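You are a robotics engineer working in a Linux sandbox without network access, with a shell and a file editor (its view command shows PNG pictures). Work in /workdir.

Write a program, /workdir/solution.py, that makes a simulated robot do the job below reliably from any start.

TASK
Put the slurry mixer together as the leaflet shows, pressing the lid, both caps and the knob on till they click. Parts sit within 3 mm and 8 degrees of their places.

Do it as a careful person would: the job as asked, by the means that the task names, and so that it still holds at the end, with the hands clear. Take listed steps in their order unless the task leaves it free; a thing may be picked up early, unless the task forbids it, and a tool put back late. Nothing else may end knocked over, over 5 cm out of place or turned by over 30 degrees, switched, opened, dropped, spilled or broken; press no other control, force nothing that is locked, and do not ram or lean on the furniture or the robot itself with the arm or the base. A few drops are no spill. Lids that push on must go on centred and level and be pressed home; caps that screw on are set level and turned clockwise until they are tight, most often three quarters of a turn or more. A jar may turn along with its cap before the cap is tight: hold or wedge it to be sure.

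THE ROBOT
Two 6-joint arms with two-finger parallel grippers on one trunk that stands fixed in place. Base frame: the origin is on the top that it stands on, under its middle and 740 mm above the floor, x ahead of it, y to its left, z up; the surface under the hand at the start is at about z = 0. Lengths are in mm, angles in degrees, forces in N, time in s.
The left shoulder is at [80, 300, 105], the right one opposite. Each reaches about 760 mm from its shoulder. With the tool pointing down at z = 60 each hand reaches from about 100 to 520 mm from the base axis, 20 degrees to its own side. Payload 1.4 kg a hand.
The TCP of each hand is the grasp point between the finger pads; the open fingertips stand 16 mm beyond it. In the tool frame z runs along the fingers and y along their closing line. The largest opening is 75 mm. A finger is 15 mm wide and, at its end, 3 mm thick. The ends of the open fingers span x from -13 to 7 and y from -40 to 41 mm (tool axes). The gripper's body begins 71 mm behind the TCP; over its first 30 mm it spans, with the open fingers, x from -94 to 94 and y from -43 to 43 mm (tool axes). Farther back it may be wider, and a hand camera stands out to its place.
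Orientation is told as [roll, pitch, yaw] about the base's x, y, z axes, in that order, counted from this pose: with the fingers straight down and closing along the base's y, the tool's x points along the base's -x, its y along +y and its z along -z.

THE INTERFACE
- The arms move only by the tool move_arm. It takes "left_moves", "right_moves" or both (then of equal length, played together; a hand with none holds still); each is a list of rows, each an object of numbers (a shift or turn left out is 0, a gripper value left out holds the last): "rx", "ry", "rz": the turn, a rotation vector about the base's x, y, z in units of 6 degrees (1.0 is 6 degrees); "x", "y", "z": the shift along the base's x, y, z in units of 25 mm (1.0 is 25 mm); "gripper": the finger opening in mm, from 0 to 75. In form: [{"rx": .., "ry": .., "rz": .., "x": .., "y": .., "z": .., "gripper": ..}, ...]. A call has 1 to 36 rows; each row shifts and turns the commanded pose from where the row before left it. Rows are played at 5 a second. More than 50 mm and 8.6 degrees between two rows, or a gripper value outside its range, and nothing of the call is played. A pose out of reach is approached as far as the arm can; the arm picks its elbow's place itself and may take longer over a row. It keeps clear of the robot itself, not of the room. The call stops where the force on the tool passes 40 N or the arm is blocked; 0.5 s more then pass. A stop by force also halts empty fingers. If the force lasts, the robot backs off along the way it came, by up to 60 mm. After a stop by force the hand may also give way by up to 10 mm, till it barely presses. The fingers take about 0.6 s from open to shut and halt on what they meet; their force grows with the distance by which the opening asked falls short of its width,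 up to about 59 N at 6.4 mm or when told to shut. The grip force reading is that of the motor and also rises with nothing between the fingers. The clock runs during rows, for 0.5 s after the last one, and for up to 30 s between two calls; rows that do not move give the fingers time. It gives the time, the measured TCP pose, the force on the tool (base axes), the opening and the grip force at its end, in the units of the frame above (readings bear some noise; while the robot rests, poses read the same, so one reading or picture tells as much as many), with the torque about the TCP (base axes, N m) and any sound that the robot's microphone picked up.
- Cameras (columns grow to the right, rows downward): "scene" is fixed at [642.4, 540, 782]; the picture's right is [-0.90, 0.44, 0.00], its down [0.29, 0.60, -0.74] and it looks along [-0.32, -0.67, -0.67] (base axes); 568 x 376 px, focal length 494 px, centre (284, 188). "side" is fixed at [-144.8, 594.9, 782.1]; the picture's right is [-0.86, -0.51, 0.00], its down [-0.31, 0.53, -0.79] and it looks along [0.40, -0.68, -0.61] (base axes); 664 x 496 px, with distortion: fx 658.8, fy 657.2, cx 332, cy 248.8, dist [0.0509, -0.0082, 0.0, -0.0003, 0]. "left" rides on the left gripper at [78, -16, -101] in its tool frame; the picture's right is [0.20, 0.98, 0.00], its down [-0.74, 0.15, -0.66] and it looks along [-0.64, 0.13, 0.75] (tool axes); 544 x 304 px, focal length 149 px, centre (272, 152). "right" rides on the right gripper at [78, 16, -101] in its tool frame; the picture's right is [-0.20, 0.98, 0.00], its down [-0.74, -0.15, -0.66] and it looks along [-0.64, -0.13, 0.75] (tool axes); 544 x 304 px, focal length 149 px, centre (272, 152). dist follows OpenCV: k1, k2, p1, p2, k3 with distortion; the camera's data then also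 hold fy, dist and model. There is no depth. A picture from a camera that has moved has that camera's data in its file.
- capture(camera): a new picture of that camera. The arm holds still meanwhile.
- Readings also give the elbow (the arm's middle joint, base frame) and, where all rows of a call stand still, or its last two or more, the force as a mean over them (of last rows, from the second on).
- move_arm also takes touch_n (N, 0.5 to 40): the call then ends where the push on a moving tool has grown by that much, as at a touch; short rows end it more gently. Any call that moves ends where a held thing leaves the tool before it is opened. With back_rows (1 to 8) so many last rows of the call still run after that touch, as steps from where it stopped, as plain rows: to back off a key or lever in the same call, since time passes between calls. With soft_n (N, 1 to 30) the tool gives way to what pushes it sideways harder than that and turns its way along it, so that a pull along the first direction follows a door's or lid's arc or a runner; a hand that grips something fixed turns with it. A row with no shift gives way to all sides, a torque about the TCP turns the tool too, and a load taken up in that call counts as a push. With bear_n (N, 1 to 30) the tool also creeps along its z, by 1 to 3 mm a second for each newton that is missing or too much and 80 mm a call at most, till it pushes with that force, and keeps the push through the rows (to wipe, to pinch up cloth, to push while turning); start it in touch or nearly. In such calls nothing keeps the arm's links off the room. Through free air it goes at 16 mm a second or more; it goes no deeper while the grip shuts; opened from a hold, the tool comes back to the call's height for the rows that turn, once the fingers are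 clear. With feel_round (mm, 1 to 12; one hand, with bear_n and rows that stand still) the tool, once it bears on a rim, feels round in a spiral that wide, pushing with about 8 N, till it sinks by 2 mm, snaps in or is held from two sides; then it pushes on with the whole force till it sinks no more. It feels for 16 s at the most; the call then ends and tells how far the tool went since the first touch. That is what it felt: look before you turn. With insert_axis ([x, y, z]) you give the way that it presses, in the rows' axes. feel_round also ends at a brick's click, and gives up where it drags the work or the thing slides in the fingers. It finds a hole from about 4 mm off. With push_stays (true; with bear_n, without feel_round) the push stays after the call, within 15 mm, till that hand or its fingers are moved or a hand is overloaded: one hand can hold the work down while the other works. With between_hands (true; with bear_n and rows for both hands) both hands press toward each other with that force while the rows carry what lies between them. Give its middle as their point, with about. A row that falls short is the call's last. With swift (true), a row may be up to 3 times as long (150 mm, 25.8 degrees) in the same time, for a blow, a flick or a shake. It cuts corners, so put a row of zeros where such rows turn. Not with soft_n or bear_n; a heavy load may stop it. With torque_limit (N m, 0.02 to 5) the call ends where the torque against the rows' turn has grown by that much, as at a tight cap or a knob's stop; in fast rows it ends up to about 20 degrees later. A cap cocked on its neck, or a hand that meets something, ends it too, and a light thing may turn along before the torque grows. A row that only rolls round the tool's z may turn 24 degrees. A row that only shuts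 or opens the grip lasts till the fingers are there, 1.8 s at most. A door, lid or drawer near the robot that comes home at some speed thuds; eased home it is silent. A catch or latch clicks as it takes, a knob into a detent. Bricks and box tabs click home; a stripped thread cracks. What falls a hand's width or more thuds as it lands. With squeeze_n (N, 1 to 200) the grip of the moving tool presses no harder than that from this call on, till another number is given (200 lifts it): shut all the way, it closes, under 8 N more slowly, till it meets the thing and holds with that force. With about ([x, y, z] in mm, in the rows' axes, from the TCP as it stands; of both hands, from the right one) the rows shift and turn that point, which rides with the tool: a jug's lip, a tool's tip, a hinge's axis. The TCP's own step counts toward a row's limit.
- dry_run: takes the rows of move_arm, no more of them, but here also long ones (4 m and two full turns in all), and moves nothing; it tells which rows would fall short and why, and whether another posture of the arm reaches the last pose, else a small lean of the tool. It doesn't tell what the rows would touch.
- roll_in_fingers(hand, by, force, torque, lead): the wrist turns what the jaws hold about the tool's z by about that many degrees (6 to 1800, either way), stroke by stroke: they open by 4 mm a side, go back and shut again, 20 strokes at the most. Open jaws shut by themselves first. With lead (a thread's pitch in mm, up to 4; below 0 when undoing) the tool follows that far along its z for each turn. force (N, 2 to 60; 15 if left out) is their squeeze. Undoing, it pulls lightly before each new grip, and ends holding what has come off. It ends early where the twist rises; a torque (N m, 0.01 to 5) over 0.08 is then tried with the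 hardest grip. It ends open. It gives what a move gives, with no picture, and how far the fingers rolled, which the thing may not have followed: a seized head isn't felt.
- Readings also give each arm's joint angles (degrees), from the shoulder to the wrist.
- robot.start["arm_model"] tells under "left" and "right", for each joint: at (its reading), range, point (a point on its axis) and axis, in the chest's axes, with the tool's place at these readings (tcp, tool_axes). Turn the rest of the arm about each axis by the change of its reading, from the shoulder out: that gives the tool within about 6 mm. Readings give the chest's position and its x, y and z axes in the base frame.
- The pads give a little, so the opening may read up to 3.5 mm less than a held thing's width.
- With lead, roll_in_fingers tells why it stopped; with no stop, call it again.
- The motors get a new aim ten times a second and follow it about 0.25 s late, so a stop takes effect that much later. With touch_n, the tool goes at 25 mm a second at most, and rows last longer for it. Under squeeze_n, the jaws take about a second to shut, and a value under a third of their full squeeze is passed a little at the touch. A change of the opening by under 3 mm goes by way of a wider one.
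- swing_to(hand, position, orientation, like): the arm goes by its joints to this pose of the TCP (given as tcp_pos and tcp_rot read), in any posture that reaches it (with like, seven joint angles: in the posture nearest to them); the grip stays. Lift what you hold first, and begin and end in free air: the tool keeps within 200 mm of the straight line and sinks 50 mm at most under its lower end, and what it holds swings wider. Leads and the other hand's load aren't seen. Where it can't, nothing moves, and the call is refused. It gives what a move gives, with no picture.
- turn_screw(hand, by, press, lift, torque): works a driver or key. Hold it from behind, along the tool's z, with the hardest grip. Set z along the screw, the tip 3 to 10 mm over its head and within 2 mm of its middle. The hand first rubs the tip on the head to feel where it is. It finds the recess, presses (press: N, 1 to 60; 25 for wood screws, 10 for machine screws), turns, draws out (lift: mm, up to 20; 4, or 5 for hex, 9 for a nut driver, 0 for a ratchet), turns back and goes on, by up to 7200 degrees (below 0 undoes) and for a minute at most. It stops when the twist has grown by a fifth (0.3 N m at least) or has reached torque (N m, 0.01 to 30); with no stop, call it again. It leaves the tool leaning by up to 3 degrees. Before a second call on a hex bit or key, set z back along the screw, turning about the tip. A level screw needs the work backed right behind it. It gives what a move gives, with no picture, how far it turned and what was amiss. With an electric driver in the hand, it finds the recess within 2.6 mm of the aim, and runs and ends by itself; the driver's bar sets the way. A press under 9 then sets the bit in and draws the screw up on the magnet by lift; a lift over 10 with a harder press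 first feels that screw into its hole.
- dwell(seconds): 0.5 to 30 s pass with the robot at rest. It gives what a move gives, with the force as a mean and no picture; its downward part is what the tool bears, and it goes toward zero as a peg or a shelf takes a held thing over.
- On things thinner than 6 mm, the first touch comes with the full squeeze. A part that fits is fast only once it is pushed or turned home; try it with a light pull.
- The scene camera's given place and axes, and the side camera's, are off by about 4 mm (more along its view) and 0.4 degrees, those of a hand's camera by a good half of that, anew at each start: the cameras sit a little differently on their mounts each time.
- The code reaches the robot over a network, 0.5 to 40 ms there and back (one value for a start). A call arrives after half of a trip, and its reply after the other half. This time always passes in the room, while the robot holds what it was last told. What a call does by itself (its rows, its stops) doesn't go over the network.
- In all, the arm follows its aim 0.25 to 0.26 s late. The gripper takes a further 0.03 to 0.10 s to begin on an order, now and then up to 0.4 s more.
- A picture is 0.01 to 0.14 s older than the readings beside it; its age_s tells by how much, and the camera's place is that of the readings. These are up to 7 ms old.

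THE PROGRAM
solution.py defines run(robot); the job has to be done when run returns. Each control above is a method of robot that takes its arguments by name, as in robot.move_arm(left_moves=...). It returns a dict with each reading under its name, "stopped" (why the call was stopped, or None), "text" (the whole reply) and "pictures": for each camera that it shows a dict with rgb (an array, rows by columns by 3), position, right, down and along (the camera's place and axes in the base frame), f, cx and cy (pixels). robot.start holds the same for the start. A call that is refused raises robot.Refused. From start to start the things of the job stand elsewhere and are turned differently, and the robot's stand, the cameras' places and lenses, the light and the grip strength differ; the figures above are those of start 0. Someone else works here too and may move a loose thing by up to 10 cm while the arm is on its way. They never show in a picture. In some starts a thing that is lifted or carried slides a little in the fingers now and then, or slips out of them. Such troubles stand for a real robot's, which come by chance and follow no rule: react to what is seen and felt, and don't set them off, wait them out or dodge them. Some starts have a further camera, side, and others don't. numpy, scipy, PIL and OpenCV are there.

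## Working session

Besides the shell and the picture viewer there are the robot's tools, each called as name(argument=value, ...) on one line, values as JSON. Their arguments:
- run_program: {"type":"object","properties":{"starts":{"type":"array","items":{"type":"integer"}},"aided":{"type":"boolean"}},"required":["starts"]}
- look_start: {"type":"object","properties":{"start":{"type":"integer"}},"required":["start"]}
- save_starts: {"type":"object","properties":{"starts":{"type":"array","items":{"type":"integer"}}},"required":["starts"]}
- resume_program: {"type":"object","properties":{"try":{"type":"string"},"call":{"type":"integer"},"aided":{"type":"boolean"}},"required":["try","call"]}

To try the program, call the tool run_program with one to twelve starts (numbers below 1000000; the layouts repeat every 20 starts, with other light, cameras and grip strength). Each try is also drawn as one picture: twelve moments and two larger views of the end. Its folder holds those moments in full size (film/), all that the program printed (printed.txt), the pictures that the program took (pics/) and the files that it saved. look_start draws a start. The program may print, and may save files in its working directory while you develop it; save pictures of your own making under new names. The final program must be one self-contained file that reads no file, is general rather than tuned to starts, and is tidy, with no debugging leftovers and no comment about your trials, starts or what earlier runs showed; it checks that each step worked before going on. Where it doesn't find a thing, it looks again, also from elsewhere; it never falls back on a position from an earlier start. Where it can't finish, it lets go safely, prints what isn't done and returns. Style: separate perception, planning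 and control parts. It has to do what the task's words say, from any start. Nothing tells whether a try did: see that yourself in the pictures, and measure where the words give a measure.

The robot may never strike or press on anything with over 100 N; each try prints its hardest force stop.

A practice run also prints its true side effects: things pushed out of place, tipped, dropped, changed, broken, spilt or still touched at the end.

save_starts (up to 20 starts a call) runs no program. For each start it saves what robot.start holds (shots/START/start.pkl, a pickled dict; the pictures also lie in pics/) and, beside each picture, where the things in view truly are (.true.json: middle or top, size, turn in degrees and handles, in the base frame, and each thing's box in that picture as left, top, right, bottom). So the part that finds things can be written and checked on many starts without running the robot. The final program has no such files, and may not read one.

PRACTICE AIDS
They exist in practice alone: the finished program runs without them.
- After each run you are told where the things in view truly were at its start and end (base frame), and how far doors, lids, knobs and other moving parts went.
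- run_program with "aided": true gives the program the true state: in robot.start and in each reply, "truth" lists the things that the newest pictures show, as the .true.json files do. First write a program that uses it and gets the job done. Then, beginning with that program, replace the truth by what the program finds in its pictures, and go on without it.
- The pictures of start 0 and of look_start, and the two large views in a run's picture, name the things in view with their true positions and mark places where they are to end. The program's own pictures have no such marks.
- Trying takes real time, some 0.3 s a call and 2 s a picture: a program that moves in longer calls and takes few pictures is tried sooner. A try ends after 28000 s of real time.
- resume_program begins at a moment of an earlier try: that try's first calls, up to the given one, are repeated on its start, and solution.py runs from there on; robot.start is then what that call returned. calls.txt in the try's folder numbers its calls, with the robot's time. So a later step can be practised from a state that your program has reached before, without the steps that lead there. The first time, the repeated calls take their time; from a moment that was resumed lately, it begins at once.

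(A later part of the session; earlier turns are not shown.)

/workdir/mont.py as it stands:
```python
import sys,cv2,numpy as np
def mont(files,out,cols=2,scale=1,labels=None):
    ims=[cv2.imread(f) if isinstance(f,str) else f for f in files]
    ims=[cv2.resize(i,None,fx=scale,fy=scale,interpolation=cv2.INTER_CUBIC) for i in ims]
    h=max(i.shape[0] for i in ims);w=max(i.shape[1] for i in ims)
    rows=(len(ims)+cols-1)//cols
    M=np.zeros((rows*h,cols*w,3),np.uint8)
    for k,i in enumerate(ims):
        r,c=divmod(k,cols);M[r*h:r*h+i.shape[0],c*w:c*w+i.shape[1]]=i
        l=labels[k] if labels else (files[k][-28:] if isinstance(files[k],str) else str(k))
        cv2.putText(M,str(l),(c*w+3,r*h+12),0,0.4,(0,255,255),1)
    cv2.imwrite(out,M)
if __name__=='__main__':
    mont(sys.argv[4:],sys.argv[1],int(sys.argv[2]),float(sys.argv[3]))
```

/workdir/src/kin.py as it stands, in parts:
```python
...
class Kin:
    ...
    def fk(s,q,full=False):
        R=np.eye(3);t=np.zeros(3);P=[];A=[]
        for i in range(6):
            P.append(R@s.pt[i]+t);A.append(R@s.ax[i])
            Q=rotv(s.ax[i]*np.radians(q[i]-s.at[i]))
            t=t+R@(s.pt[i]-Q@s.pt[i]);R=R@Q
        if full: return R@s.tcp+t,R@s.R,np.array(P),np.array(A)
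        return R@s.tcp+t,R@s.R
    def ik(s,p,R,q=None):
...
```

```bash
cd /workdir; ls runs/002_start0 runs/002_start0/pics | head -50; head -c 14000 runs/002_start0/printed.txt; head -5 runs/002_start0/calls.txt
```

```text
runs/002_start0:
calls.txt
film
film.png
log.pkl
pics
printed.txt
solution.py

runs/002_start0/pics:
000_left.json
000_left.png
000_right.json
000_right.png
000_scene.json
000_scene.png
000_side.json
000_side.png
004_right.json
004_right.png
007_right.json
007_right.png
010_right.json
010_right.png
012_right.json
012_right.png
015_right.json
015_right.png
018_right.json
018_right.png
019_scene.json
019_scene.png
020_side.json
020_side.png
022_right.json
022_right.png
025_right.json
025_right.png
028_right.json
028_right.png
031_right.json
031_right.png
033_right.json
033_right.png
037_right.json
037_right.png
039_right.json
039_right.png
044_right.json
044_right.png
[{'name': 'mixer jug', 'centre': [241.0, -196.0, 55.0], 'size': [136.0, 96.0, 110.0], 'yaw': -107.0, 'tilt': 0, 'foot_top_z': [0.0, 110.0]}, {'name': 'square shaft', 'centre': [465.0, 19.0, 81.0], 'size': [18.0, 18.0, 153.0], 'yaw': -84.0, 'tilt': 0, 'foot_top_z': [4.0, 157.0]}]
right  t 0.7 cmd [ 398.7 -292.2  122.3] err [ 0.1  0.3 -0.1] [ 0.1 -0.  -0. ] f [-0.9  0.6 -0.3] w 75.0 None [] 0.5
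right  t 1.5 cmd [ 398.7 -292.2  122.3] err [ 0.1  0.3 -0.1] [ 0.1 -0.  -0. ] f [ 0.  -0.1  0.3] w 75.0 None [] 0.3
right  t 2.2 cmd [ 398.7 -292.2  122.3] err [ 0.1  0.3 -0.1] [ 0.1 -0.  -0. ] f [ 0.2 -0.7  0.8] w 75.0 None [] 0.3
time: 2.2
left_tcp_pos: [399.7, 291.7, 115.1]
left_tcp_rot: [-1.3, -0.2, 0.5]
left_ft_force: [0.9, 0.2, 0.0]
left_mean force: [-0.02, -0.18, 0.25]
left_wrist_torque: [-0.02, 0.02, 0.01]
left_gripper_width: 75.0
left_finger_force: 0.1
left_joint angles: [0.6, 24.8, 0.0, 76.5, 78.4, 88.7, 1.1]
left_elbow: [191.0, 299.1, 345.0]
right_tcp_pos: [398.8, -291.9, 122.2]
right_tcp_rot: [1.3, 0.6, -0.4]
right_ft_force: [0.2, -0.7, 0.8]
right_mean force: [-0.22, 0.23, -0.4]
right_wrist_torque: [0.03, 0.0, -0.03]
right_gripper_width: 75.0
right_finger_force: 0.0
right_joint angles: [0.6, 25.6, 0.0, 73.9, 81.1, 88.7, 1.0]
right_elbow: [194.0, -298.9, 342.8]
right joints allow a turn about the tool's z of: [120.0, -120.0]
chest position: [0.1, -0.1, 105.0]
chest axes: [[1.0, 0.0, 0.0], [0.0, 1.0, 0.0], [0.0, 0.0, 1.0]]
dict_keys(['stopped', 'text', 'time', 'left_tcp_pos', 'left_tcp_rot', 'left_ft_force', 'left_mean force', 'left_wrist_torque', 'left_gripper_width', 'left_finger_force', 'left_joint angles', 'left_elbow', 'right_tcp_pos', 'right_tcp_rot', 'right_ft_force', 'right_mean force', 'right_wrist_torque', 'right_gripper_width', 'right_finger_force', 'right_joint angles', 'right_elbow', "right joints allow a turn about the tool's z of", 'chest position', 'chest axes', 'truth', 'pictures'])
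pic right a 0.4
taken dict_keys(['stopped', 'text', 'taken', 'truth', 'pictures'])
right  t 3.5 cmd [ 400. -290.  200.] err [-3.8  0.2 -1.5] [0.8 1.7 0.6] f [ 3.8 -0.6  4.1] w 75.0 None [] 0.6
right  t 4.2 cmd [ 400. -290.  200.] err [-1.  -0.2 -1.5] [0.7 1.  0.5] f [ 4.1 -1.   2.7] w 75.0 None [] 0.3
pic right b 0.4
right  t 6.0 cmd [ 530. -260.  110.] err [-13.1  -1.4  -2.6] [0.7 2.2 1. ] f [-6.7 -1.3 -2.2] w 75.0 None [] 0.8
pic right leaf 0.4
right  t 7.3 cmd [ 560. -160.  160.] err [-9.9 -6.5  1.9] [-0.2  0.7 -1.4] f [-8.  -1.7 -3.6] w 75.0 None [] 0.6
pic right leaf 0.3
right  t 9.2 cmd [ 400. -260.  140.] err [9.1 4.  0.2] [ 0.9 -0.9  1.5] f [4.2 1.6 2.7] w 75.0 None [] 0.9
right  t 10.2 cmd [ 398. -235.  120.] err [ 7.  -3.1 10.4] [-0.2 -2.3 -2. ] f [0.5 0.8 1.8] w 75.0 None [] 0.4
pic right mixer lid 0.3
right  t 11.7 cmd [ 398. -235.   51.] err [-0.9 -5.1  6.9] [-0.8 -0.1 -1.4] f [-0.2  0.7  2.9] w 75.0 None [] 0.9
pic right mixer lid 0.5
pic scene mixer lid 0.5
pic side mixer lid 0.7
right  t 13.1 cmd [ 427.5 -229.3   51. ] err [ 7.7 -3.3 -0.8] [-0.3 -3.  -1. ] f [-6.2 -1.8 -1.6] w 75.0 None [] 0.6
pic right mixer lid 0.3
right  t 14.4 cmd [ 398. -235.  120.] err [-2.6 -5.  -2.1] [-1.1  1.7 -1.3] f [3.9 0.9 2.6] w 75.0 None [] 0.7
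right  t 15.7 cmd [ 455. -137.  120.] err [ 3.6 -3.4  1.4] [ 0.1 -1.7 -1.3] f [-6.2 -2.1 -3.3] w 75.0 None [] 0.7
pic right shaft bush 0.4
right  t 17.3 cmd [ 455. -137.   49.] err [-0.4 -4.5 10.7] [-0.4 -0.4 -1.1] f [ 0.8 -0.3  1.7] w 75.0 None [] 0.6
pic right shaft bush 0.4
right  t 18.4 cmd [ 455. -137.  120.] err [ 6.7 -1.7 -6. ] [-0.1 -1.1 -1.2] f [-2.9 -0.3 -3.9] w 75.0 None [] 0.5
right  t 19.9 cmd [ 376. -103.  120.] err [ 6.4  5.5 -5.6] [0.9 0.6 2.7] f [5.2 3.8 1. ] w 75.0 None [] 0.6
pic right mixer crank 0.4
right  t 21.5 cmd [ 376. -103.   49.] err [-3.  -1.1  6.1] [0.5 0.9 0.8] f [ 0.5 -0.5  1.7] w 75.0 None [] 0.7
pic right mixer crank 0.4
right  t 22.6 cmd [ 376. -103.  120.] err [  1.7   2.3 -13.8] [0.5 0.9 0.7] f [ 0.9 -1.1 -2.9] w 75.0 None [] 0.5
right  t 24.3 cmd [ 497. -213.  120.] err [ 2.2 -2.6  4.2] [-0.7 -1.5 -2.5] f [-7.  -0.8 -3.8] w 75.0 None [] 0.9
pic right shaft cap 0.3
right  t 26.1 cmd [ 497. -213.   40.] err [-1.5 -2.6 12.8] [-0.5 -0.3 -1.1] f [-0.6  0.9  2.5] w 75.0 None [] 0.8
pic right shaft cap 0.3
right  t 27.2 cmd [ 497. -213.  120.] err [ 7.3 -0.3 -1.9] [-0.2 -1.8 -1.1] f [-4.9 -0.8 -3. ] w 75.0 None [] 0.5
right  t 29.1 cmd [ 330. -150.  230.] err [6.5 8.5 1.7] [ 1.3 -0.8  1.5] f [3.1 1.4 2.5] w 75.0 None [] 0.8
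right  t 30.4 cmd [ 247. -177.  200.] err [8.9 0.1 3.5] [ 0.  -1.4 -2.1] f [2.3 1.5 3.4] w 75.0 None [] 0.7
pic right jug 0.4
right  t 31.4 cmd [ 247. -177.  150.] err [-4.2 -7.1 -1. ] [-2.   1.7 -1.5] f [2.8 1.2 2.2] w 75.0 None [] 0.5
pic right jug 0.4
right  t 32.7 cmd [ 257. -170.  150.] err [ 3.7 -2.3 -3.7] [ 0.2 -1.9 -0.9] f [-4.1 -1.5 -3.4] w 75.0 None [] 0.6
pic right jug 0.4
right  t 34.0 cmd [ 247. -177.  190.] err [-1.6 -5.4  3.4] [-1.3  0.6 -1.4] f [1.8 1.  3.5] w 75.0 None [] 0.6
right small t 34.8 cmd [ 248. -177.  190.] err [-0.1 -4.3  3.6] [-0.9  0.1 -1.4] f [1.1 2.3 3. ] w 75.0 None [] 0.3
right small t 35.5 cmd [ 249. -177.  190.] err [-0.5 -4.3  2.6] [-0.9  0.  -1.3] f [1.2 1.1 3.3] w 75.0 None [] 0.4
right small t 36.2 cmd [ 250. -177.  190.] err [-1.3 -4.1  2.6] [-0.9  0.  -1.3] f [0.8 1.2 2.3] w 75.0 None [] 0.3
right small t 36.9 cmd [ 251. -177.  190.] err [-2.  -4.2  2.5] [-0.8 -0.1 -1.2] f [-0.6  1.5  2.1] w 75.0 None [] 0.3
right small t 37.6 cmd [ 252. -177.  190.] err [-1.9 -3.6  2.7] [-0.7 -0.2 -1.1] f [-0.4  1.3  1.8] w 75.0 None [] 0.3
right small t 38.3 cmd [ 253. -177.  190.] err [-2.7 -3.7  2.7] [-0.7 -0.2 -0.9] f [-1.4  1.   0.9] w 75.0 None [] 0.3
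right small t 39.0 cmd [ 252. -177.  190.] err [-1.7 -3.6  2.7] [-0.7 -0.2 -0.9] f [-0.8  0.5  0. ] w 75.0 None [] 0.3
right small t 39.8 cmd [ 251. -177.  190.] err [-0.8 -3.6  2.7] [-0.7 -0.2 -0.9] f [-0.6 -0.1  2.5] w 75.0 None [] 0.3
right small t 40.5 cmd [ 250. -177.  190.] err [-0.1 -3.2  2.6] [-0.7 -0.2 -0.8] f [1.1 0.7 3. ] w 75.0 None [] 0.5
right small t 41.2 cmd [ 249. -177.  190.] err [ 0.9 -3.2  2.6] [-0.7 -0.2 -0.8] f [1.3 0.7 1.7] w 75.0 None [] 0.3
right small t 41.9 cmd [ 248. -177.  190.] err [ 1.3 -2.8  2.4] [-0.7 -0.2 -0.7] f [1.3 0.9 3. ] w 75.0 None [] 0.3
right small t 42.6 cmd [ 247. -177.  190.] err [ 2.  -2.6  2.3] [-0.7 -0.2 -0.7] f [2.6 1.4 3.8] w 75.0 None [] 0.3
right small t 43.3 cmd [ 247. -176.  190.] err [ 1.9 -3.4  2.2] [-0.7 -0.2 -0.6] f [2.5 0.3 3.6] w 75.0 None [] 0.3
right small t 44.2 cmd [ 247. -175.  190.] err [ 1.7 -3.8  2.3] [-0.7 -0.2 -0.4] f [1.7 0.  2.3] w 75.0 None [] 0.3
right small t 44.9 cmd [ 247. -174.  190.] err [ 0.7 -3.   2.3] [-0.7 -0.2  0.1] f [ 1.9 -0.8  2.7] w 75.0 None [] 0.3
right small t 45.6 cmd [ 247. -173.  190.] err [ 0.7 -3.9  2.2] [-0.7 -0.2  0.1] f [ 1.4 -1.4  3.4] w 75.0 None [] 0.5
right small t 46.3 cmd [ 247. -172.  190.] err [ 0.  -3.9  2.1] [-0.7 -0.1  0.2] f [ 2.  -1.   2.8] w 75.0 None [] 0.3
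right small t 47.0 cmd [ 247. -171.  190.] err [-0.8 -3.8  2.1] [-0.6 -0.1  0.2] f [ 2.1 -1.1  2.9] w 75.0 None [] 0.3
right small t 47.7 cmd [ 247. -172.  190.] err [-0.8 -2.9  2. ] [-0.6 -0.1  0.2] f [1.7 2.  2.7] w 75.0 None [] 0.3
right small t 48.5 cmd [ 247. -173.  190.] err [-0.8 -2.   2. ] [-0.6 -0.1  0.2] f [1.2 0.9 2.5] w 75.0 None [] 0.3
right small t 49.2 cmd [ 247. -174.  190.] err [-0.6 -1.8  1.9] [-0.6 -0.1 -0. ] f [1.1 1.5 3.1] w 75.0 None [] 0.3
right small t 49.9 cmd [ 247. -175.  190.] err [-0.5 -1.1  1.8] [-0.6 -0.1 -0.1] f [0.8 2.6 3.6] w 75.0 None [] 0.3
right small t 50.6 cmd [ 247. -176.  190.] err [-0.6 -0.2  1.7] [-0.6 -0.1 -0.1] f [1.9 2.3 3.1] w 75.0 None [] 0.4
right small t 51.3 cmd [ 247. -177.  190.] err [ 0.2 -0.6  1. ] [-0.7  0.  -0.4] f [0.8 2.6 4. ] w 75.0 None [] 0.3
right small t 52.0 cmd [ 247. -177.  191.] err [ 0.2 -0.6  0. ] [-0.7  0.  -0.4] f [0.5 1.5 2.8] w 75.0 None [] 0.3
right small t 52.8 cmd [ 247. -177.  192.] err [ 0.2 -0.6 -1. ] [-0.7  0.  -0.5] f [0.8 1.9 1.8] w 75.0 None [] 0.3
right small t 53.5 cmd [ 247. -177.  193.] err [ 0.2 -0.6 -2. ] [-0.7  0.  -0.5] f [ 0.2  1.2 -0.1] w 75.0 None [] 0.3
right small t 54.2 cmd [ 247. -177.  194.] err [ 0.2 -0.6 -2.9] [-0.7  0.  -0.5] f [-0.2  1.   0. ] w 75.0 None [] 0.3
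right small t 54.9 cmd [ 247. -177.  195.] err [ 0.2 -0.6 -3.9] [-0.7  0.  -0.5] f [-0.7  0.8 -1.9] w 75.0 None [] 0.3
right small t 55.6 cmd [ 247. -177.  196.] err [ 0.3 -0.6 -4.8] [-0.7  0.  -0.5] f [-1.4  0.7 -1.2] w 75.0 None [] 0.4
right small t 56.3 cmd [ 247. -177.  195.] err [ 0.3 -0.6 -3.8] [-0.7  0.  -0.5] f [-0.4  1.  -1.2] w 75.0 None [] 0.3
right small t 57.0 cmd [ 247. -177.  194.] err [ 0.3 -0.6 -2.8] [-0.7  0.  -0.5] f [-0.4  1.5 -1.4] w 75.0 None [] 0.3
right small t 57.8 cmd [ 247. -177.  193.] err [ 0.3 -0.7 -1.8] [-0.7  0.  -0.5] f [0.4 1.3 0.3] w 75.0 None [] 0.3
right small t 58.5 cmd [ 247. -177.  192.] err [ 0.3 -0.7 -0.8] [-0.7  0.  -0.5] f [-0.1  2.1  1.1] w 75.0 None [] 0.3
right small t 59.2 cmd [ 247. -177.  191.] err [ 0.3 -0.7  0.1] [-0.7  0.  -0.5] f [0.9 1.1 2.6] w 75.0 None [] 0.3
right small t 59.9 cmd [ 247. -177.  190.] err [-0.5 -1.2  0.1] [-0.8  0.2 -0.5] f [1.  1.8 3.3] w 75.0 None [] 0.3
right  t 61.8 cmd [380. -50. 220.] err [ -7.3 -10.9  -4.4] [-1.2  1.  -1.2] f [-3.6 -2.7 -3.4] w 75.0 None [] 0.9
pic right shaft 0.4
right  t 63.0 cmd [440.   0. 190.] err [-3.7 -8.8 -0.6] [-0.9  0.6 -1. ] f [-5.9 -5.1 -4.1] w 75.0 None [] 0.5
pic right shaft 0.3
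right  t 64.5 cmd [465.  19. 160.] err [ -6.8 -10.6   0.1] [-1.2  1.  -0.9] f [-8.7 -5.8 -4.4] w 75.0 None [] 0.6
pic right shaft 0.3
pic scene shaft 0.4
right  t 65.7 cmd [465.  19. 130.] err [-1.5 -6.6  1.9] [-0.9  0.7 -0.9] f [3.8 1.9 2.9] w 75.0 None [] 0.5
pic right shaft 0.3
right  t 67.0 cmd [465.  19. 170.] err [ 2.9 -2.6  8.9] [ 1.  -1.9 -0.9] f [-7.1 -5.9 -5.2] w 75.0 None [] 0.5
right  t 68.1 cmd [400. -30. 200.] err [ 2.4 -4.3  0.7] [-0.6  0.3 -0.9] f [4.1 2.6 4.3] w 75.0 None [] 0.5
right  t 69.4 cmd [367.  26. 150.] err [0.4 3.3 1.7] [ 1.7 -0.3  2.2] f [-4.8 -6.1 -5.1] w 75.0 None [] 0.5
pic right beater 0.4
right  t 71.4 cmd [367.  26.  55.] err [-3.7 -1.1  4. ] [-0.1  1.3  0.6] f [1.8 2.2 2.3] w 75.0 None [] 0.7
pic right beater 0.4
right  t 72.7 cmd [367.  26. 150.] err [3.8 5.8 6.9] [ 2.7 -1.2  0.7] f [-3.8 -5.1 -3.3] w 75.0 None [] 0.6
right  t 74.6 cmd [367.  26. 150.] err [-0.3  1.7  5.8] [ 1.6 -0.3  0.8] f [-3.3 -3.4 -2.2] w 39.9 None [] 0.7
pic right g40 0.4
right  t 76.2 cmd [367.  26. 150.] err [-0.4  1.3  5.7] [ 1.5 -0.2  0.7] f [-3.6 -5.2 -2.9] w 20.1 None [] 0.5
pic right g20 0.4
right  t 77.7 cmd [367.  26. 150.] err [-0.8  1.   5.5] [ 1.3 -0.2  0.7] f [-4.3 -5.8 -3.5] w 9.9 None [] 0.6
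pic right g10 0.5
right  t 79.2 cmd [367.  26. 150.] err [-0.7  0.9  5.6] [ 1.3 -0.2  0.7] f [-1.5 -1.3 -1.4] w 0.0 None [] 0.6
pic right g0 0.3
1 0.7 s move_arm
2 1.5 s move_arm
3 2.2 s move_arm
4 2.2 s capture
5 3.5 s move_arm
```

```bash
cd /workdir; P=runs/002_start0/pics; ls $P/*right.png | wc -l; python3 - <<'E'
import cv2,glob
from mont import mont
P='runs/002_start0/pics/'
f=sorted(glob.glob(P+'*right.png'));print([x[-13:-10] for x in f])
mont([cv2.imread(x)[::-1,::-1] for x in f[2:5]],'v/a.png',2,1.8)
mont([cv2.imread(x)[0:200,130:400] for x in f[6:8]+f[9:10]+f[11:12]+f[13:14]+f[22:23]],'v/b.png',3,2.4)
mont(f[14:17]+f[18:21],'v/c.png',2,1.8)
E
```

```text
27
['000', '004', '007', '010', '012', '015', '018', '022', '025', '028', '031', '033', '037', '039', '044', '046', '048', '093', '095', '097', '100', '104', '107', '110', '112', '115', '117']
```

View /workdir/v/a.png

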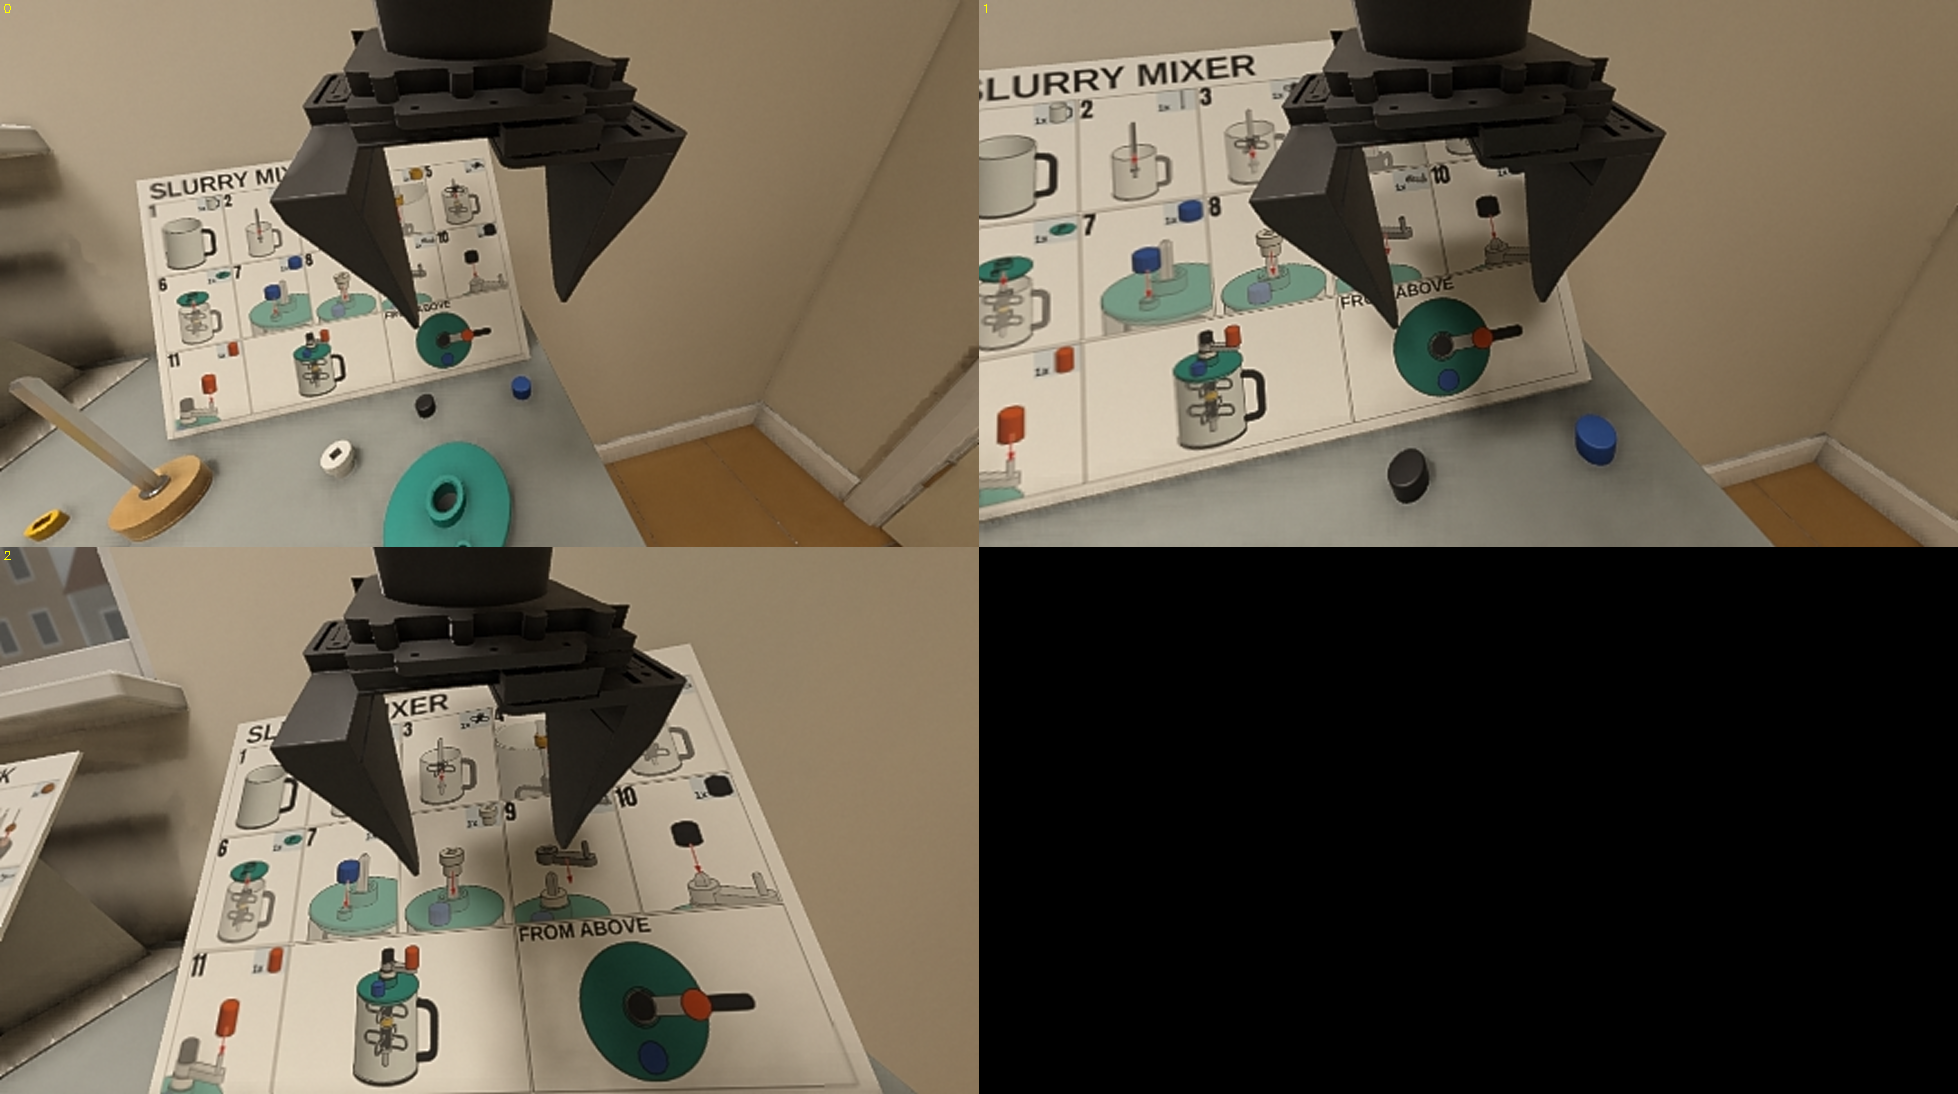

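View /workdir/v/b.png

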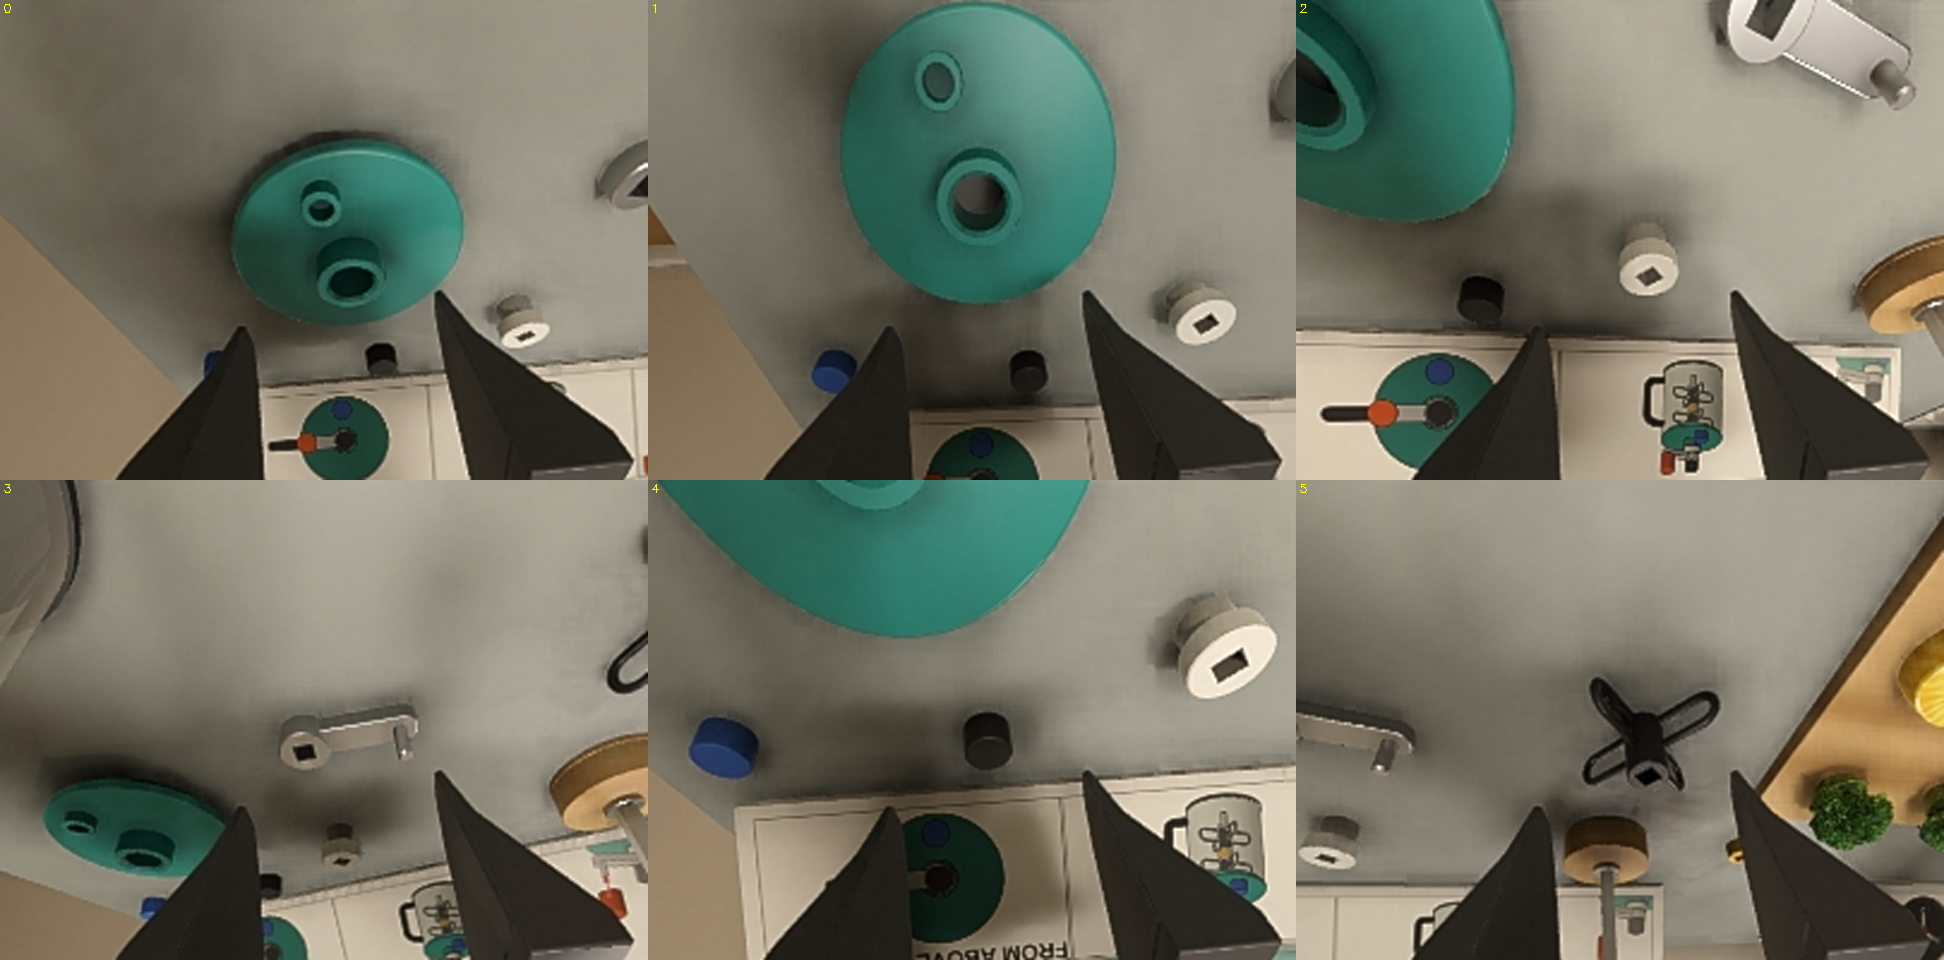

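View /workdir/v/c.png

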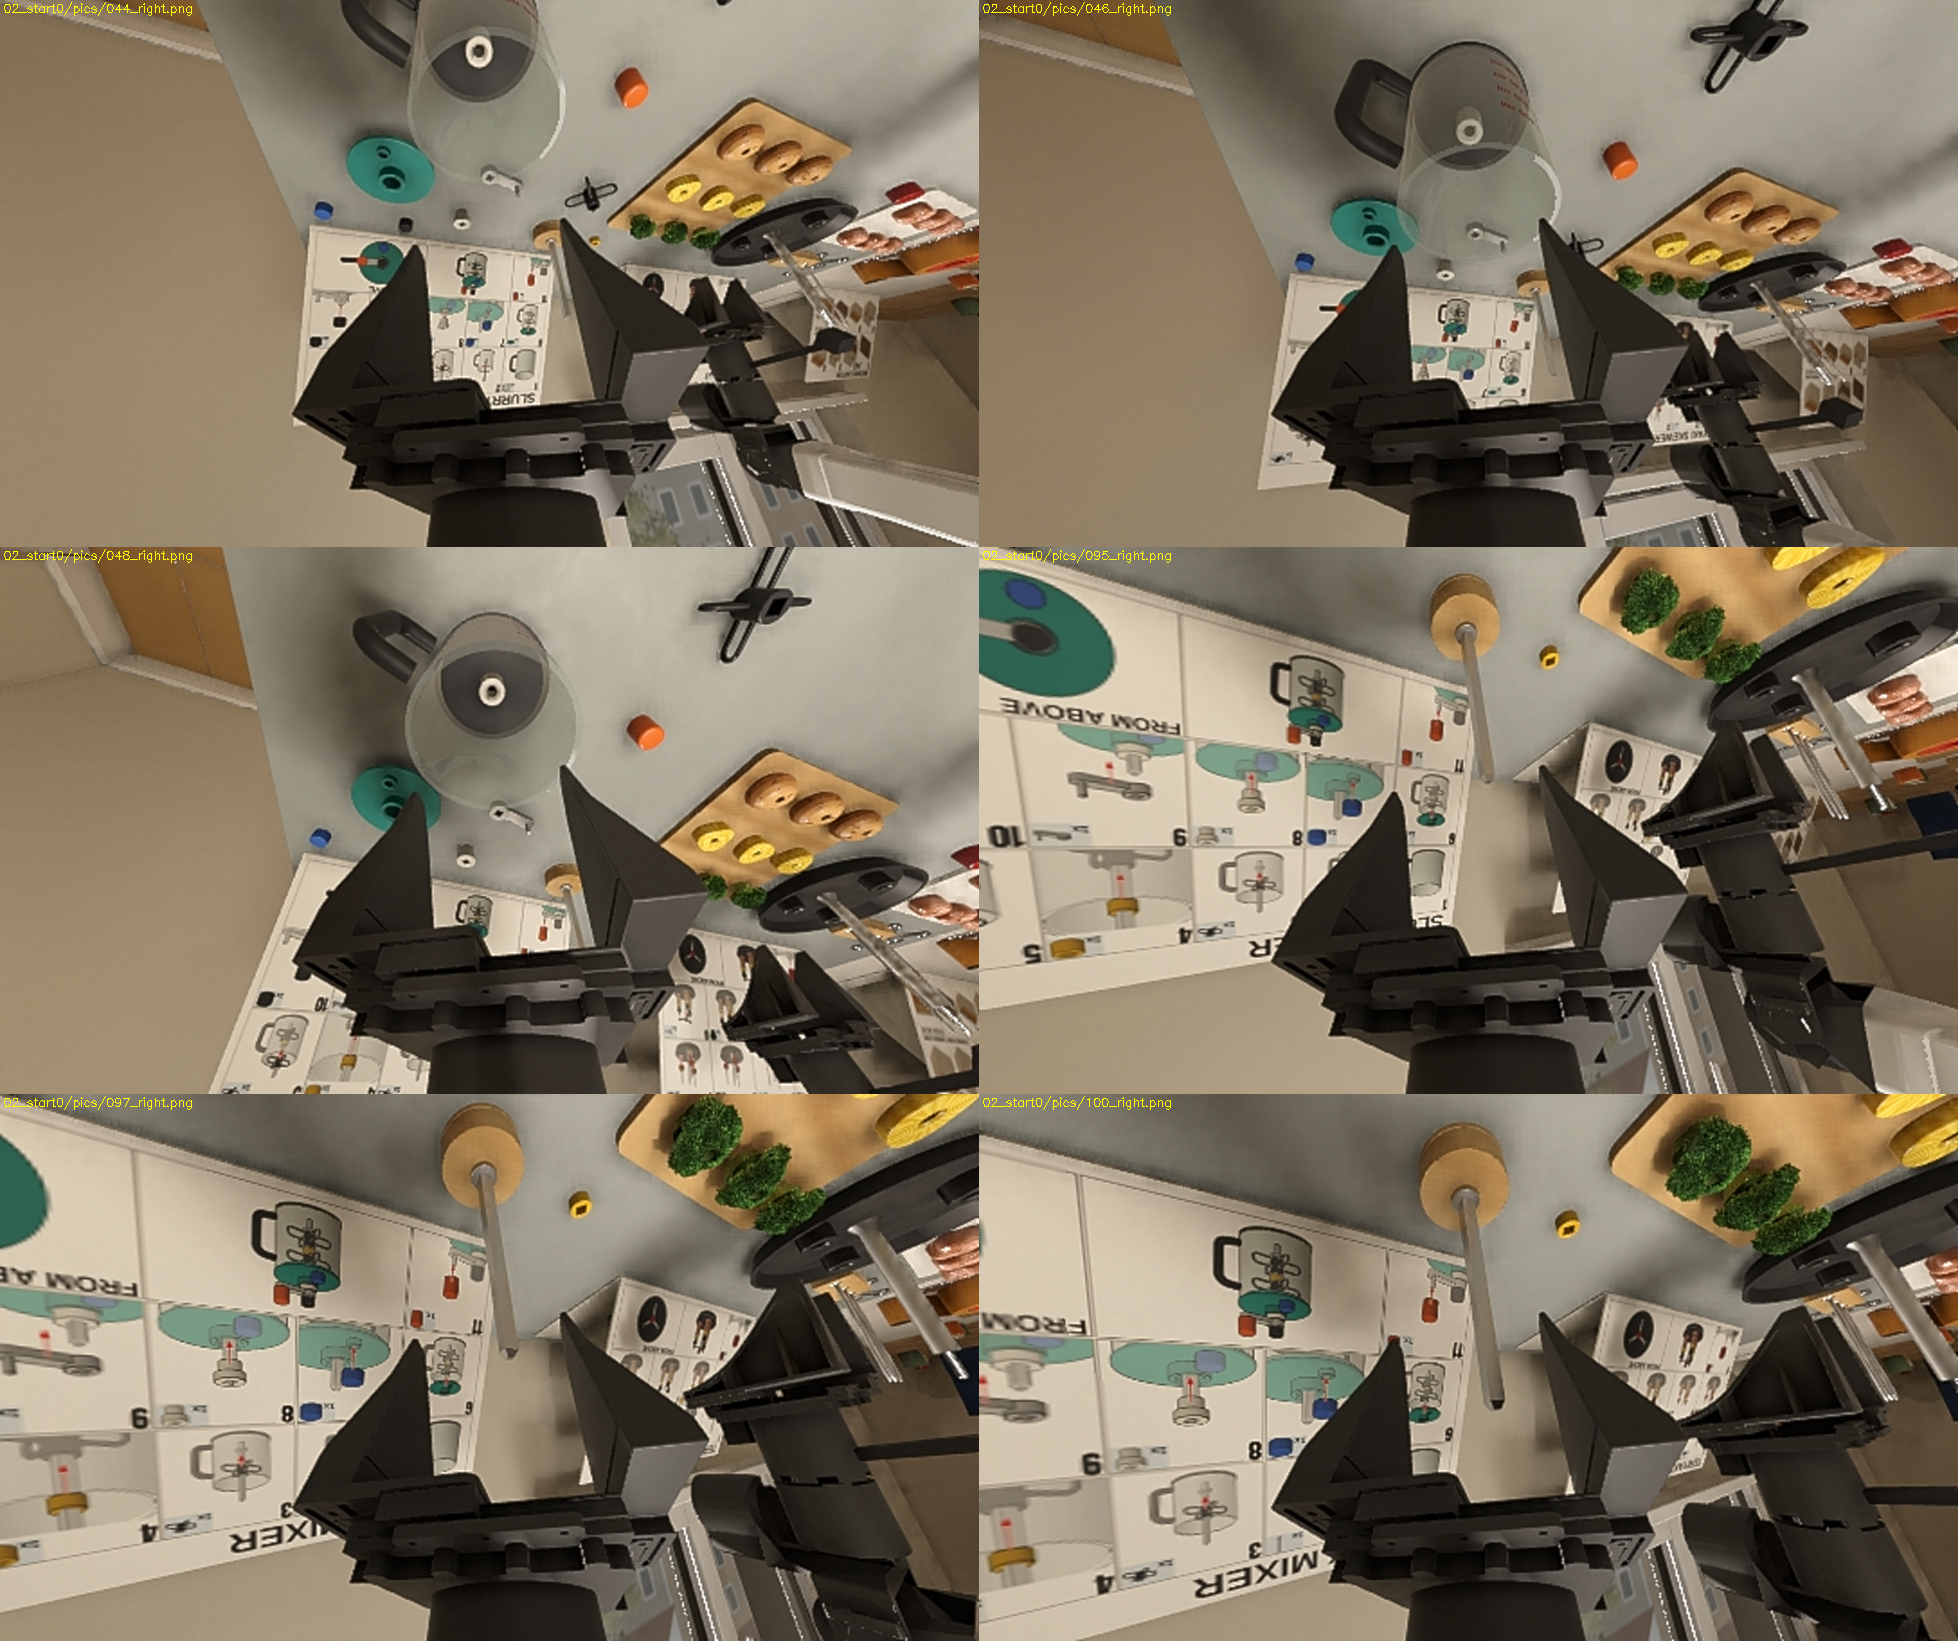

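```bash
cd /workdir; cat > t2.py <<'E'
import sys;sys.path.insert(0,'src')
from kin import *
import pickle
np.set_printoptions(precision=2,suppress=True,linewidth=200,sign=' ',floatmode='fixed')
d=pickle.load(open('shots/0/start.pkl','rb'))
K=Kin(d,'right')
L=pickle.load(open('runs/002_start0/log.pkl','rb'))
q0=K.at;E=[]
for e in L:
    if e[0]!='move':continue
    o=e[5];q=np.array(o['right_joint angles'])[[0,1,3,4,5,6]]
    p,R=K.fk(q);E.append(p-o['right_tcp_pos'])
    qc,m=K.ik(e[3],e[4],q)
    print(q-qc,q-q0);q0=q
print(np.mean(E,0),np.std(E,0))
for h in ['left','right']:
  for s in range(3):
    K=Kin(pickle.load(open(f'shots/{s}/start.pkl','rb')),h)
    p,R,P,A=K.fk(np.array([0,0,90,90,90,0.]),True);print(p,P.ravel(),)
  print(R,A)
E
python3 t2.py
```

```text
[ 0.01  0.10 -0.10  0.02 -0.09  0.01] [ 0.05  0.03 -0.02 -0.01 -0.05  0.02]
[ 0.01  0.10 -0.10  0.02 -0.09  0.01] [ 0.00  0.00  0.00  0.00  0.00  0.00]
[ 0.01  0.10 -0.10  0.02 -0.09  0.01] [ 0.00  0.00  0.00  0.00  0.00  0.00]
[-0.44  0.62 -0.78  1.75 -1.18 -0.56] [  0.80 -21.60  10.10 -12.50   0.90   0.10]
[-0.44  0.62 -0.58  0.85 -1.08 -0.56] [ 0.00  0.00  0.20 -0.90  0.10  0.00]
[-0.47 -1.09  1.47  1.71 -1.48 -0.85] [  3.50  21.40  -5.20 -19.90   1.50   2.70]
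[-0.24 -2.05  2.33  0.53  0.72  0.94] [ 10.60   1.80 -10.60  -2.60   0.00  -2.30]
[-0.05  1.14 -1.07 -1.15 -1.40 -1.07] [ -8.20 -24.10  30.60   6.80   0.50   4.10]
[-0.27 -0.68 -1.16 -0.35  1.20  1.41] [ 3.30  1.20  0.60 -0.10 -0.50 -4.20]
[-0.27 -0.84 -0.65  1.50  1.20  0.71] [  0.00   2.40  13.60 -13.80   0.00  -0.70]
[-0.38 -1.21  1.69 -3.27  0.90  0.61] [ -0.10  26.20 -34.50  27.50  -0.30  -0.10]
[-0.27  1.02 -1.06  1.95  1.00  0.61] [  0.10 -26.90  21.00 -11.40   0.10   0.00]
[-0.32 -1.12  1.61 -2.09  0.80  0.61] [ 11.50  16.60 -20.90   0.80  -0.20   0.00]
[-0.32 -1.13 -0.79  1.73  0.80  0.61] [  0.00   1.40  11.80 -11.80   0.00   0.00]
[-0.32  0.28  1.21 -2.49  0.80  0.61] [  0.00   0.00 -12.20  11.40   0.00   0.00]
[-0.44  1.50 -0.62 -1.63 -1.95 -2.88] [11.70 -8.50 10.60  4.00 12.40 38.60]
[-0.34 -0.70 -0.67  1.62 -1.25 -0.88] [  0.10  -0.10  13.60 -12.50   0.70   2.00]
[-0.34  1.00  1.78 -2.53 -1.15 -0.88] [  0.00  -0.40 -11.20  11.60   0.10   0.00]
[ 0.05 -0.88  0.77 -1.18  1.80  2.11] [-22.60  12.40 -20.10   0.30 -12.20 -39.10]
[ 0.05 -1.18 -1.16  2.14  1.00  0.81] [  0.00   1.00  14.40 -14.30  -0.80  -1.30]
[ 0.05  0.12  0.67 -2.39  1.00  0.91] [  0.00   0.00 -14.50  13.10   0.00   0.10]
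[ 0.15  0.98 -0.90 -1.46 -1.34 -0.96] [ 19.20 -31.30  13.50  12.40   2.50   7.30]
[-0.45  0.69 -0.95 -0.93  1.37  1.27] [  2.40 -14.80  17.10   3.50  -2.00  -6.60]
[-0.35  0.83 -0.65  2.43  1.17  0.87] [ 0.10 -2.50 13.70 -7.40 -0.20 -0.40]
[-0.34 -1.19  1.80 -2.31  0.90  0.56] [  0.00  20.90 -16.70  13.50  -0.40  -0.30]
[-0.25  0.47 -1.29  2.12  1.07  0.77] [  0.10 -19.30   5.50  -5.20   0.30   0.20]
[-0.20  0.30 -1.08  1.38  1.12  0.72] [-0.10  0.00  0.10 -0.80  0.00 -0.20]
[-0.14  0.12 -0.76  1.24  1.18  0.86] [-0.10  0.00  0.20 -0.20  0.00  0.00]
[ 0.01 -0.05 -0.65  1.20  1.24  0.90] [ 0.00  0.00  0.00 -0.10  0.00 -0.10]
[ 0.06 -0.22 -0.54  1.26  1.20  0.94] [-0.10  0.00  0.00  0.00 -0.10 -0.10]
[ 0.21 -0.40 -0.42  1.02  1.15  0.88] [ 0.00  0.00  0.00 -0.30 -0.10 -0.20]
[ 0.26 -0.57 -0.31  0.98  1.21  0.92] [-0.10  0.00  0.00 -0.10  0.00 -0.10]
[ 0.21 -0.40 -0.42  0.92  1.15  0.68] [ 0.10  0.00  0.00  0.00  0.00 -0.10]
[ 0.06 -0.22 -0.54  0.86  1.10  0.64] [ 0.00  0.00  0.00  0.00  0.00  0.10]
[ 0.01 -0.05 -0.65  0.80  1.04  0.50] [ 0.10  0.00  0.00  0.00  0.00  0.00]
[-0.14  0.12 -0.76  0.74  0.98  0.36] [ 0.00  0.00  0.00  0.00  0.00  0.00]
[-0.20  0.30 -0.78  0.68  0.92  0.22] [ 0.10  0.00  0.10  0.00  0.00  0.00]
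[-0.25  0.47 -0.89  0.72  0.87  0.07] [ 0.10  0.00  0.00  0.10  0.00  0.00]
[-0.39  0.36 -0.81  0.66  0.78 -0.04] [ 0.10  0.00  0.00 -0.10  0.00  0.10]
[-0.42  0.24 -0.74  0.70  0.69 -0.26] [ 0.20  0.00  0.00  0.00  0.00  0.00]
[-0.16  0.13 -0.66  0.74  0.60 -0.48] [ 0.50  0.00  0.00  0.00  0.00  0.00]
[-0.39  0.01 -0.59  0.78  0.52 -0.69] [ 0.00  0.00  0.00  0.00  0.00  0.00]
[-0.32 -0.11 -0.51  0.82  0.43 -0.71] [ 0.30  0.00  0.00  0.00  0.00  0.20]
[-0.25 -0.23 -0.43  0.86  0.34 -0.62] [ 0.30  0.00  0.00  0.00  0.00  0.30]
[-0.02 -0.11 -0.41  0.81  0.43 -0.41] [ 0.00  0.00  0.10  0.00  0.00  0.00]
[ 0.21  0.01 -0.48  0.78  0.52 -0.19] [ 0.00  0.00  0.00  0.00  0.00  0.00]
[ 0.14  0.13 -0.56  0.74  0.60  0.02] [-0.30  0.00  0.00  0.00  0.00  0.00]
[ 0.37  0.24 -0.64  0.70  0.69  0.14] [ 0.00  0.00  0.00  0.00  0.00 -0.10]
[ 0.61  0.36 -0.71  0.66  0.78  0.36] [ 0.00  0.00  0.00  0.00  0.00  0.00]
[ 0.35  0.37 -0.59  0.62  0.87  0.57] [-0.50 -0.10  0.20  0.00  0.00  0.00]
[ 0.35  0.41 -0.31  0.40  0.87  0.57] [ 0.00  0.10  0.00  0.00  0.00  0.00]
[ 0.35  0.34 -0.03  0.19  0.87  0.57] [ 0.00  0.00  0.00  0.00  0.00  0.00]
[ 0.35  0.28  0.25 -0.02  0.87  0.57] [ 0.00  0.00  0.00  0.00  0.00  0.00]
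[ 0.35  0.21  0.44 -0.24  0.87  0.57] [ 0.00  0.00 -0.10  0.00  0.00  0.00]
[ 0.35  0.14  0.72 -0.35  0.87  0.57] [ 0.00  0.00  0.00  0.10  0.00  0.00]
[ 0.35  0.07  1.00 -0.57  0.87  0.57] [ 0.00  0.00  0.00  0.00  0.00  0.00]
[ 0.35  0.14  0.72 -0.35  0.77  0.57] [ 0.00  0.00  0.00  0.00 -0.10  0.00]
[ 0.35  0.21  0.44 -0.14  0.77  0.57] [ 0.00  0.00  0.00  0.00  0.00  0.00]
[ 0.35  0.18  0.15 -0.02  0.77  0.57] [ 0.00 -0.10  0.00 -0.10  0.00  0.00]
[ 0.35  0.24 -0.13  0.19  0.77  0.57] [ 0.00  0.00  0.00  0.00  0.00  0.00]
[ 0.35  0.31 -0.31  0.40  0.77  0.57] [ 0.00  0.00  0.10  0.00  0.00  0.00]
[ 0.35  0.37 -0.39  0.62  0.77  0.57] [ 0.00  0.00  0.20  0.00  0.00  0.00]
[-0.29 -1.60  2.36  0.85  0.90  0.61] [  4.00  26.70 -26.40 -12.30   0.00  -0.30]
[-0.42 -1.11  1.40  0.82  0.61  0.34] [  0.20  18.10 -17.50  -1.10  -0.10   0.00]
[-0.25 -1.62  1.93  1.20  0.66  0.30] [ 0.10  6.50 -3.30 -2.80  0.00 -0.10]
[-0.25 -0.24 -0.53  1.88  0.66  0.40] [ 0.00 -0.10  6.80 -7.10  0.00  0.10]
[-0.25 -1.88  1.77 -1.98  0.66  0.30] [  0.00   0.70 -10.70   6.80   0.00  -0.10]
[-0.42  0.50 -1.04  1.15  0.50  0.18] [  0.10 -17.80  19.50   1.00   0.00   0.10]
[-0.20 -1.19  1.70 -2.28 -1.73 -2.04] [  9.70  15.20 -13.90  11.70   7.60  23.60]
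[-0.10  0.01 -1.08  2.01 -1.13 -0.44] [  0.10   0.00  20.80 -18.10   0.60   1.60]
[-0.20 -1.09  0.50 -2.28 -1.23 -0.54] [ -0.10   0.10 -22.00  18.10  -0.10  -0.10]
[-0.20 -1.09  0.50 -0.88 -1.13 -0.54] [ 0.00  0.00  0.00  1.40  0.10  0.00]
[-0.20 -0.99  0.50 -0.78 -1.03 -0.54] [ 0.00  0.10  0.00  0.10  0.10  0.00]
[-0.20 -0.99  0.40 -0.58 -1.03 -0.54] [ 0.00  0.00 -0.10  0.20  0.00  0.00]
[-0.20 -0.99  0.40 -0.58 -1.03 -0.54] [ 0.00  0.00  0.00  0.00  0.00  0.00]
[-0.00  0.08 -0.01] [ 0.19  0.18  0.22]
[ 280.92  299.98  188.77] [  60.00  300.00   64.10   80.00  300.01  105.00   80.00  299.97  369.07  325.02  300.01  428.98  364.46  300.03  355.04  324.95  299.99  319.77]
[ 280.94  300.00  188.71] [  60.00  300.00   64.10   80.00  299.94  105.00   80.06  299.95  369.04  325.02  299.94  429.01  364.51  300.01  355.00  325.01  300.01  319.71]
[ 280.97  299.97  188.73] [  60.00  300.00   64.10   80.00  300.02  105.00   79.99  299.97  369.06  324.96  299.98  429.06  364.47  300.02  355.02  324.94  300.03  319.75]
[[-1.00  0.00 -0.00]
 [ 0.00  1.00  0.00]
 [ 0.00  0.00 -1.00]] [[ 0.00  0.00 -1.00]
 [ 0.00  1.00  0.00]
 [ 0.00  1.00  0.00]
 [ 0.00  1.00 -0.00]
 [ 1.00 -0.00 -0.00]
 [-0.00 -0.00  1.00]]
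[ 280.97 -299.93  188.73] [  60.00 -300.00   64.10   80.00 -299.99  105.00   79.94 -299.99  369.03  325.02 -300.00  428.96  364.50 -299.97  354.97  324.98 -299.96  319.75]
[ 280.99 -300.03  188.74] [  60.00 -300.00   64.10   80.00 -300.00  105.00   80.00 -300.01  369.08  324.96 -299.97  429.04  364.46 -300.05  355.05  324.96 -300.02  319.73]
[ 280.95 -299.98  188.82] [  60.00 -300.00   64.10   80.00 -299.93  105.00   80.00 -300.03  369.06  324.99 -299.97  429.05  364.45 -300.00  355.06  324.98 -299.97  319.82]
[[-1.00 -0.00  0.00]
 [-0.00  1.00  0.00]
 [-0.00  0.00 -1.00]] [[ 0.00  0.00  1.00]
 [ 0.00  1.00  0.00]
 [ 0.00  1.00  0.00]
 [ 0.00  1.00  0.00]
 [-1.00  0.00 -0.00]
 [ 0.00  0.00 -1.00]]
```

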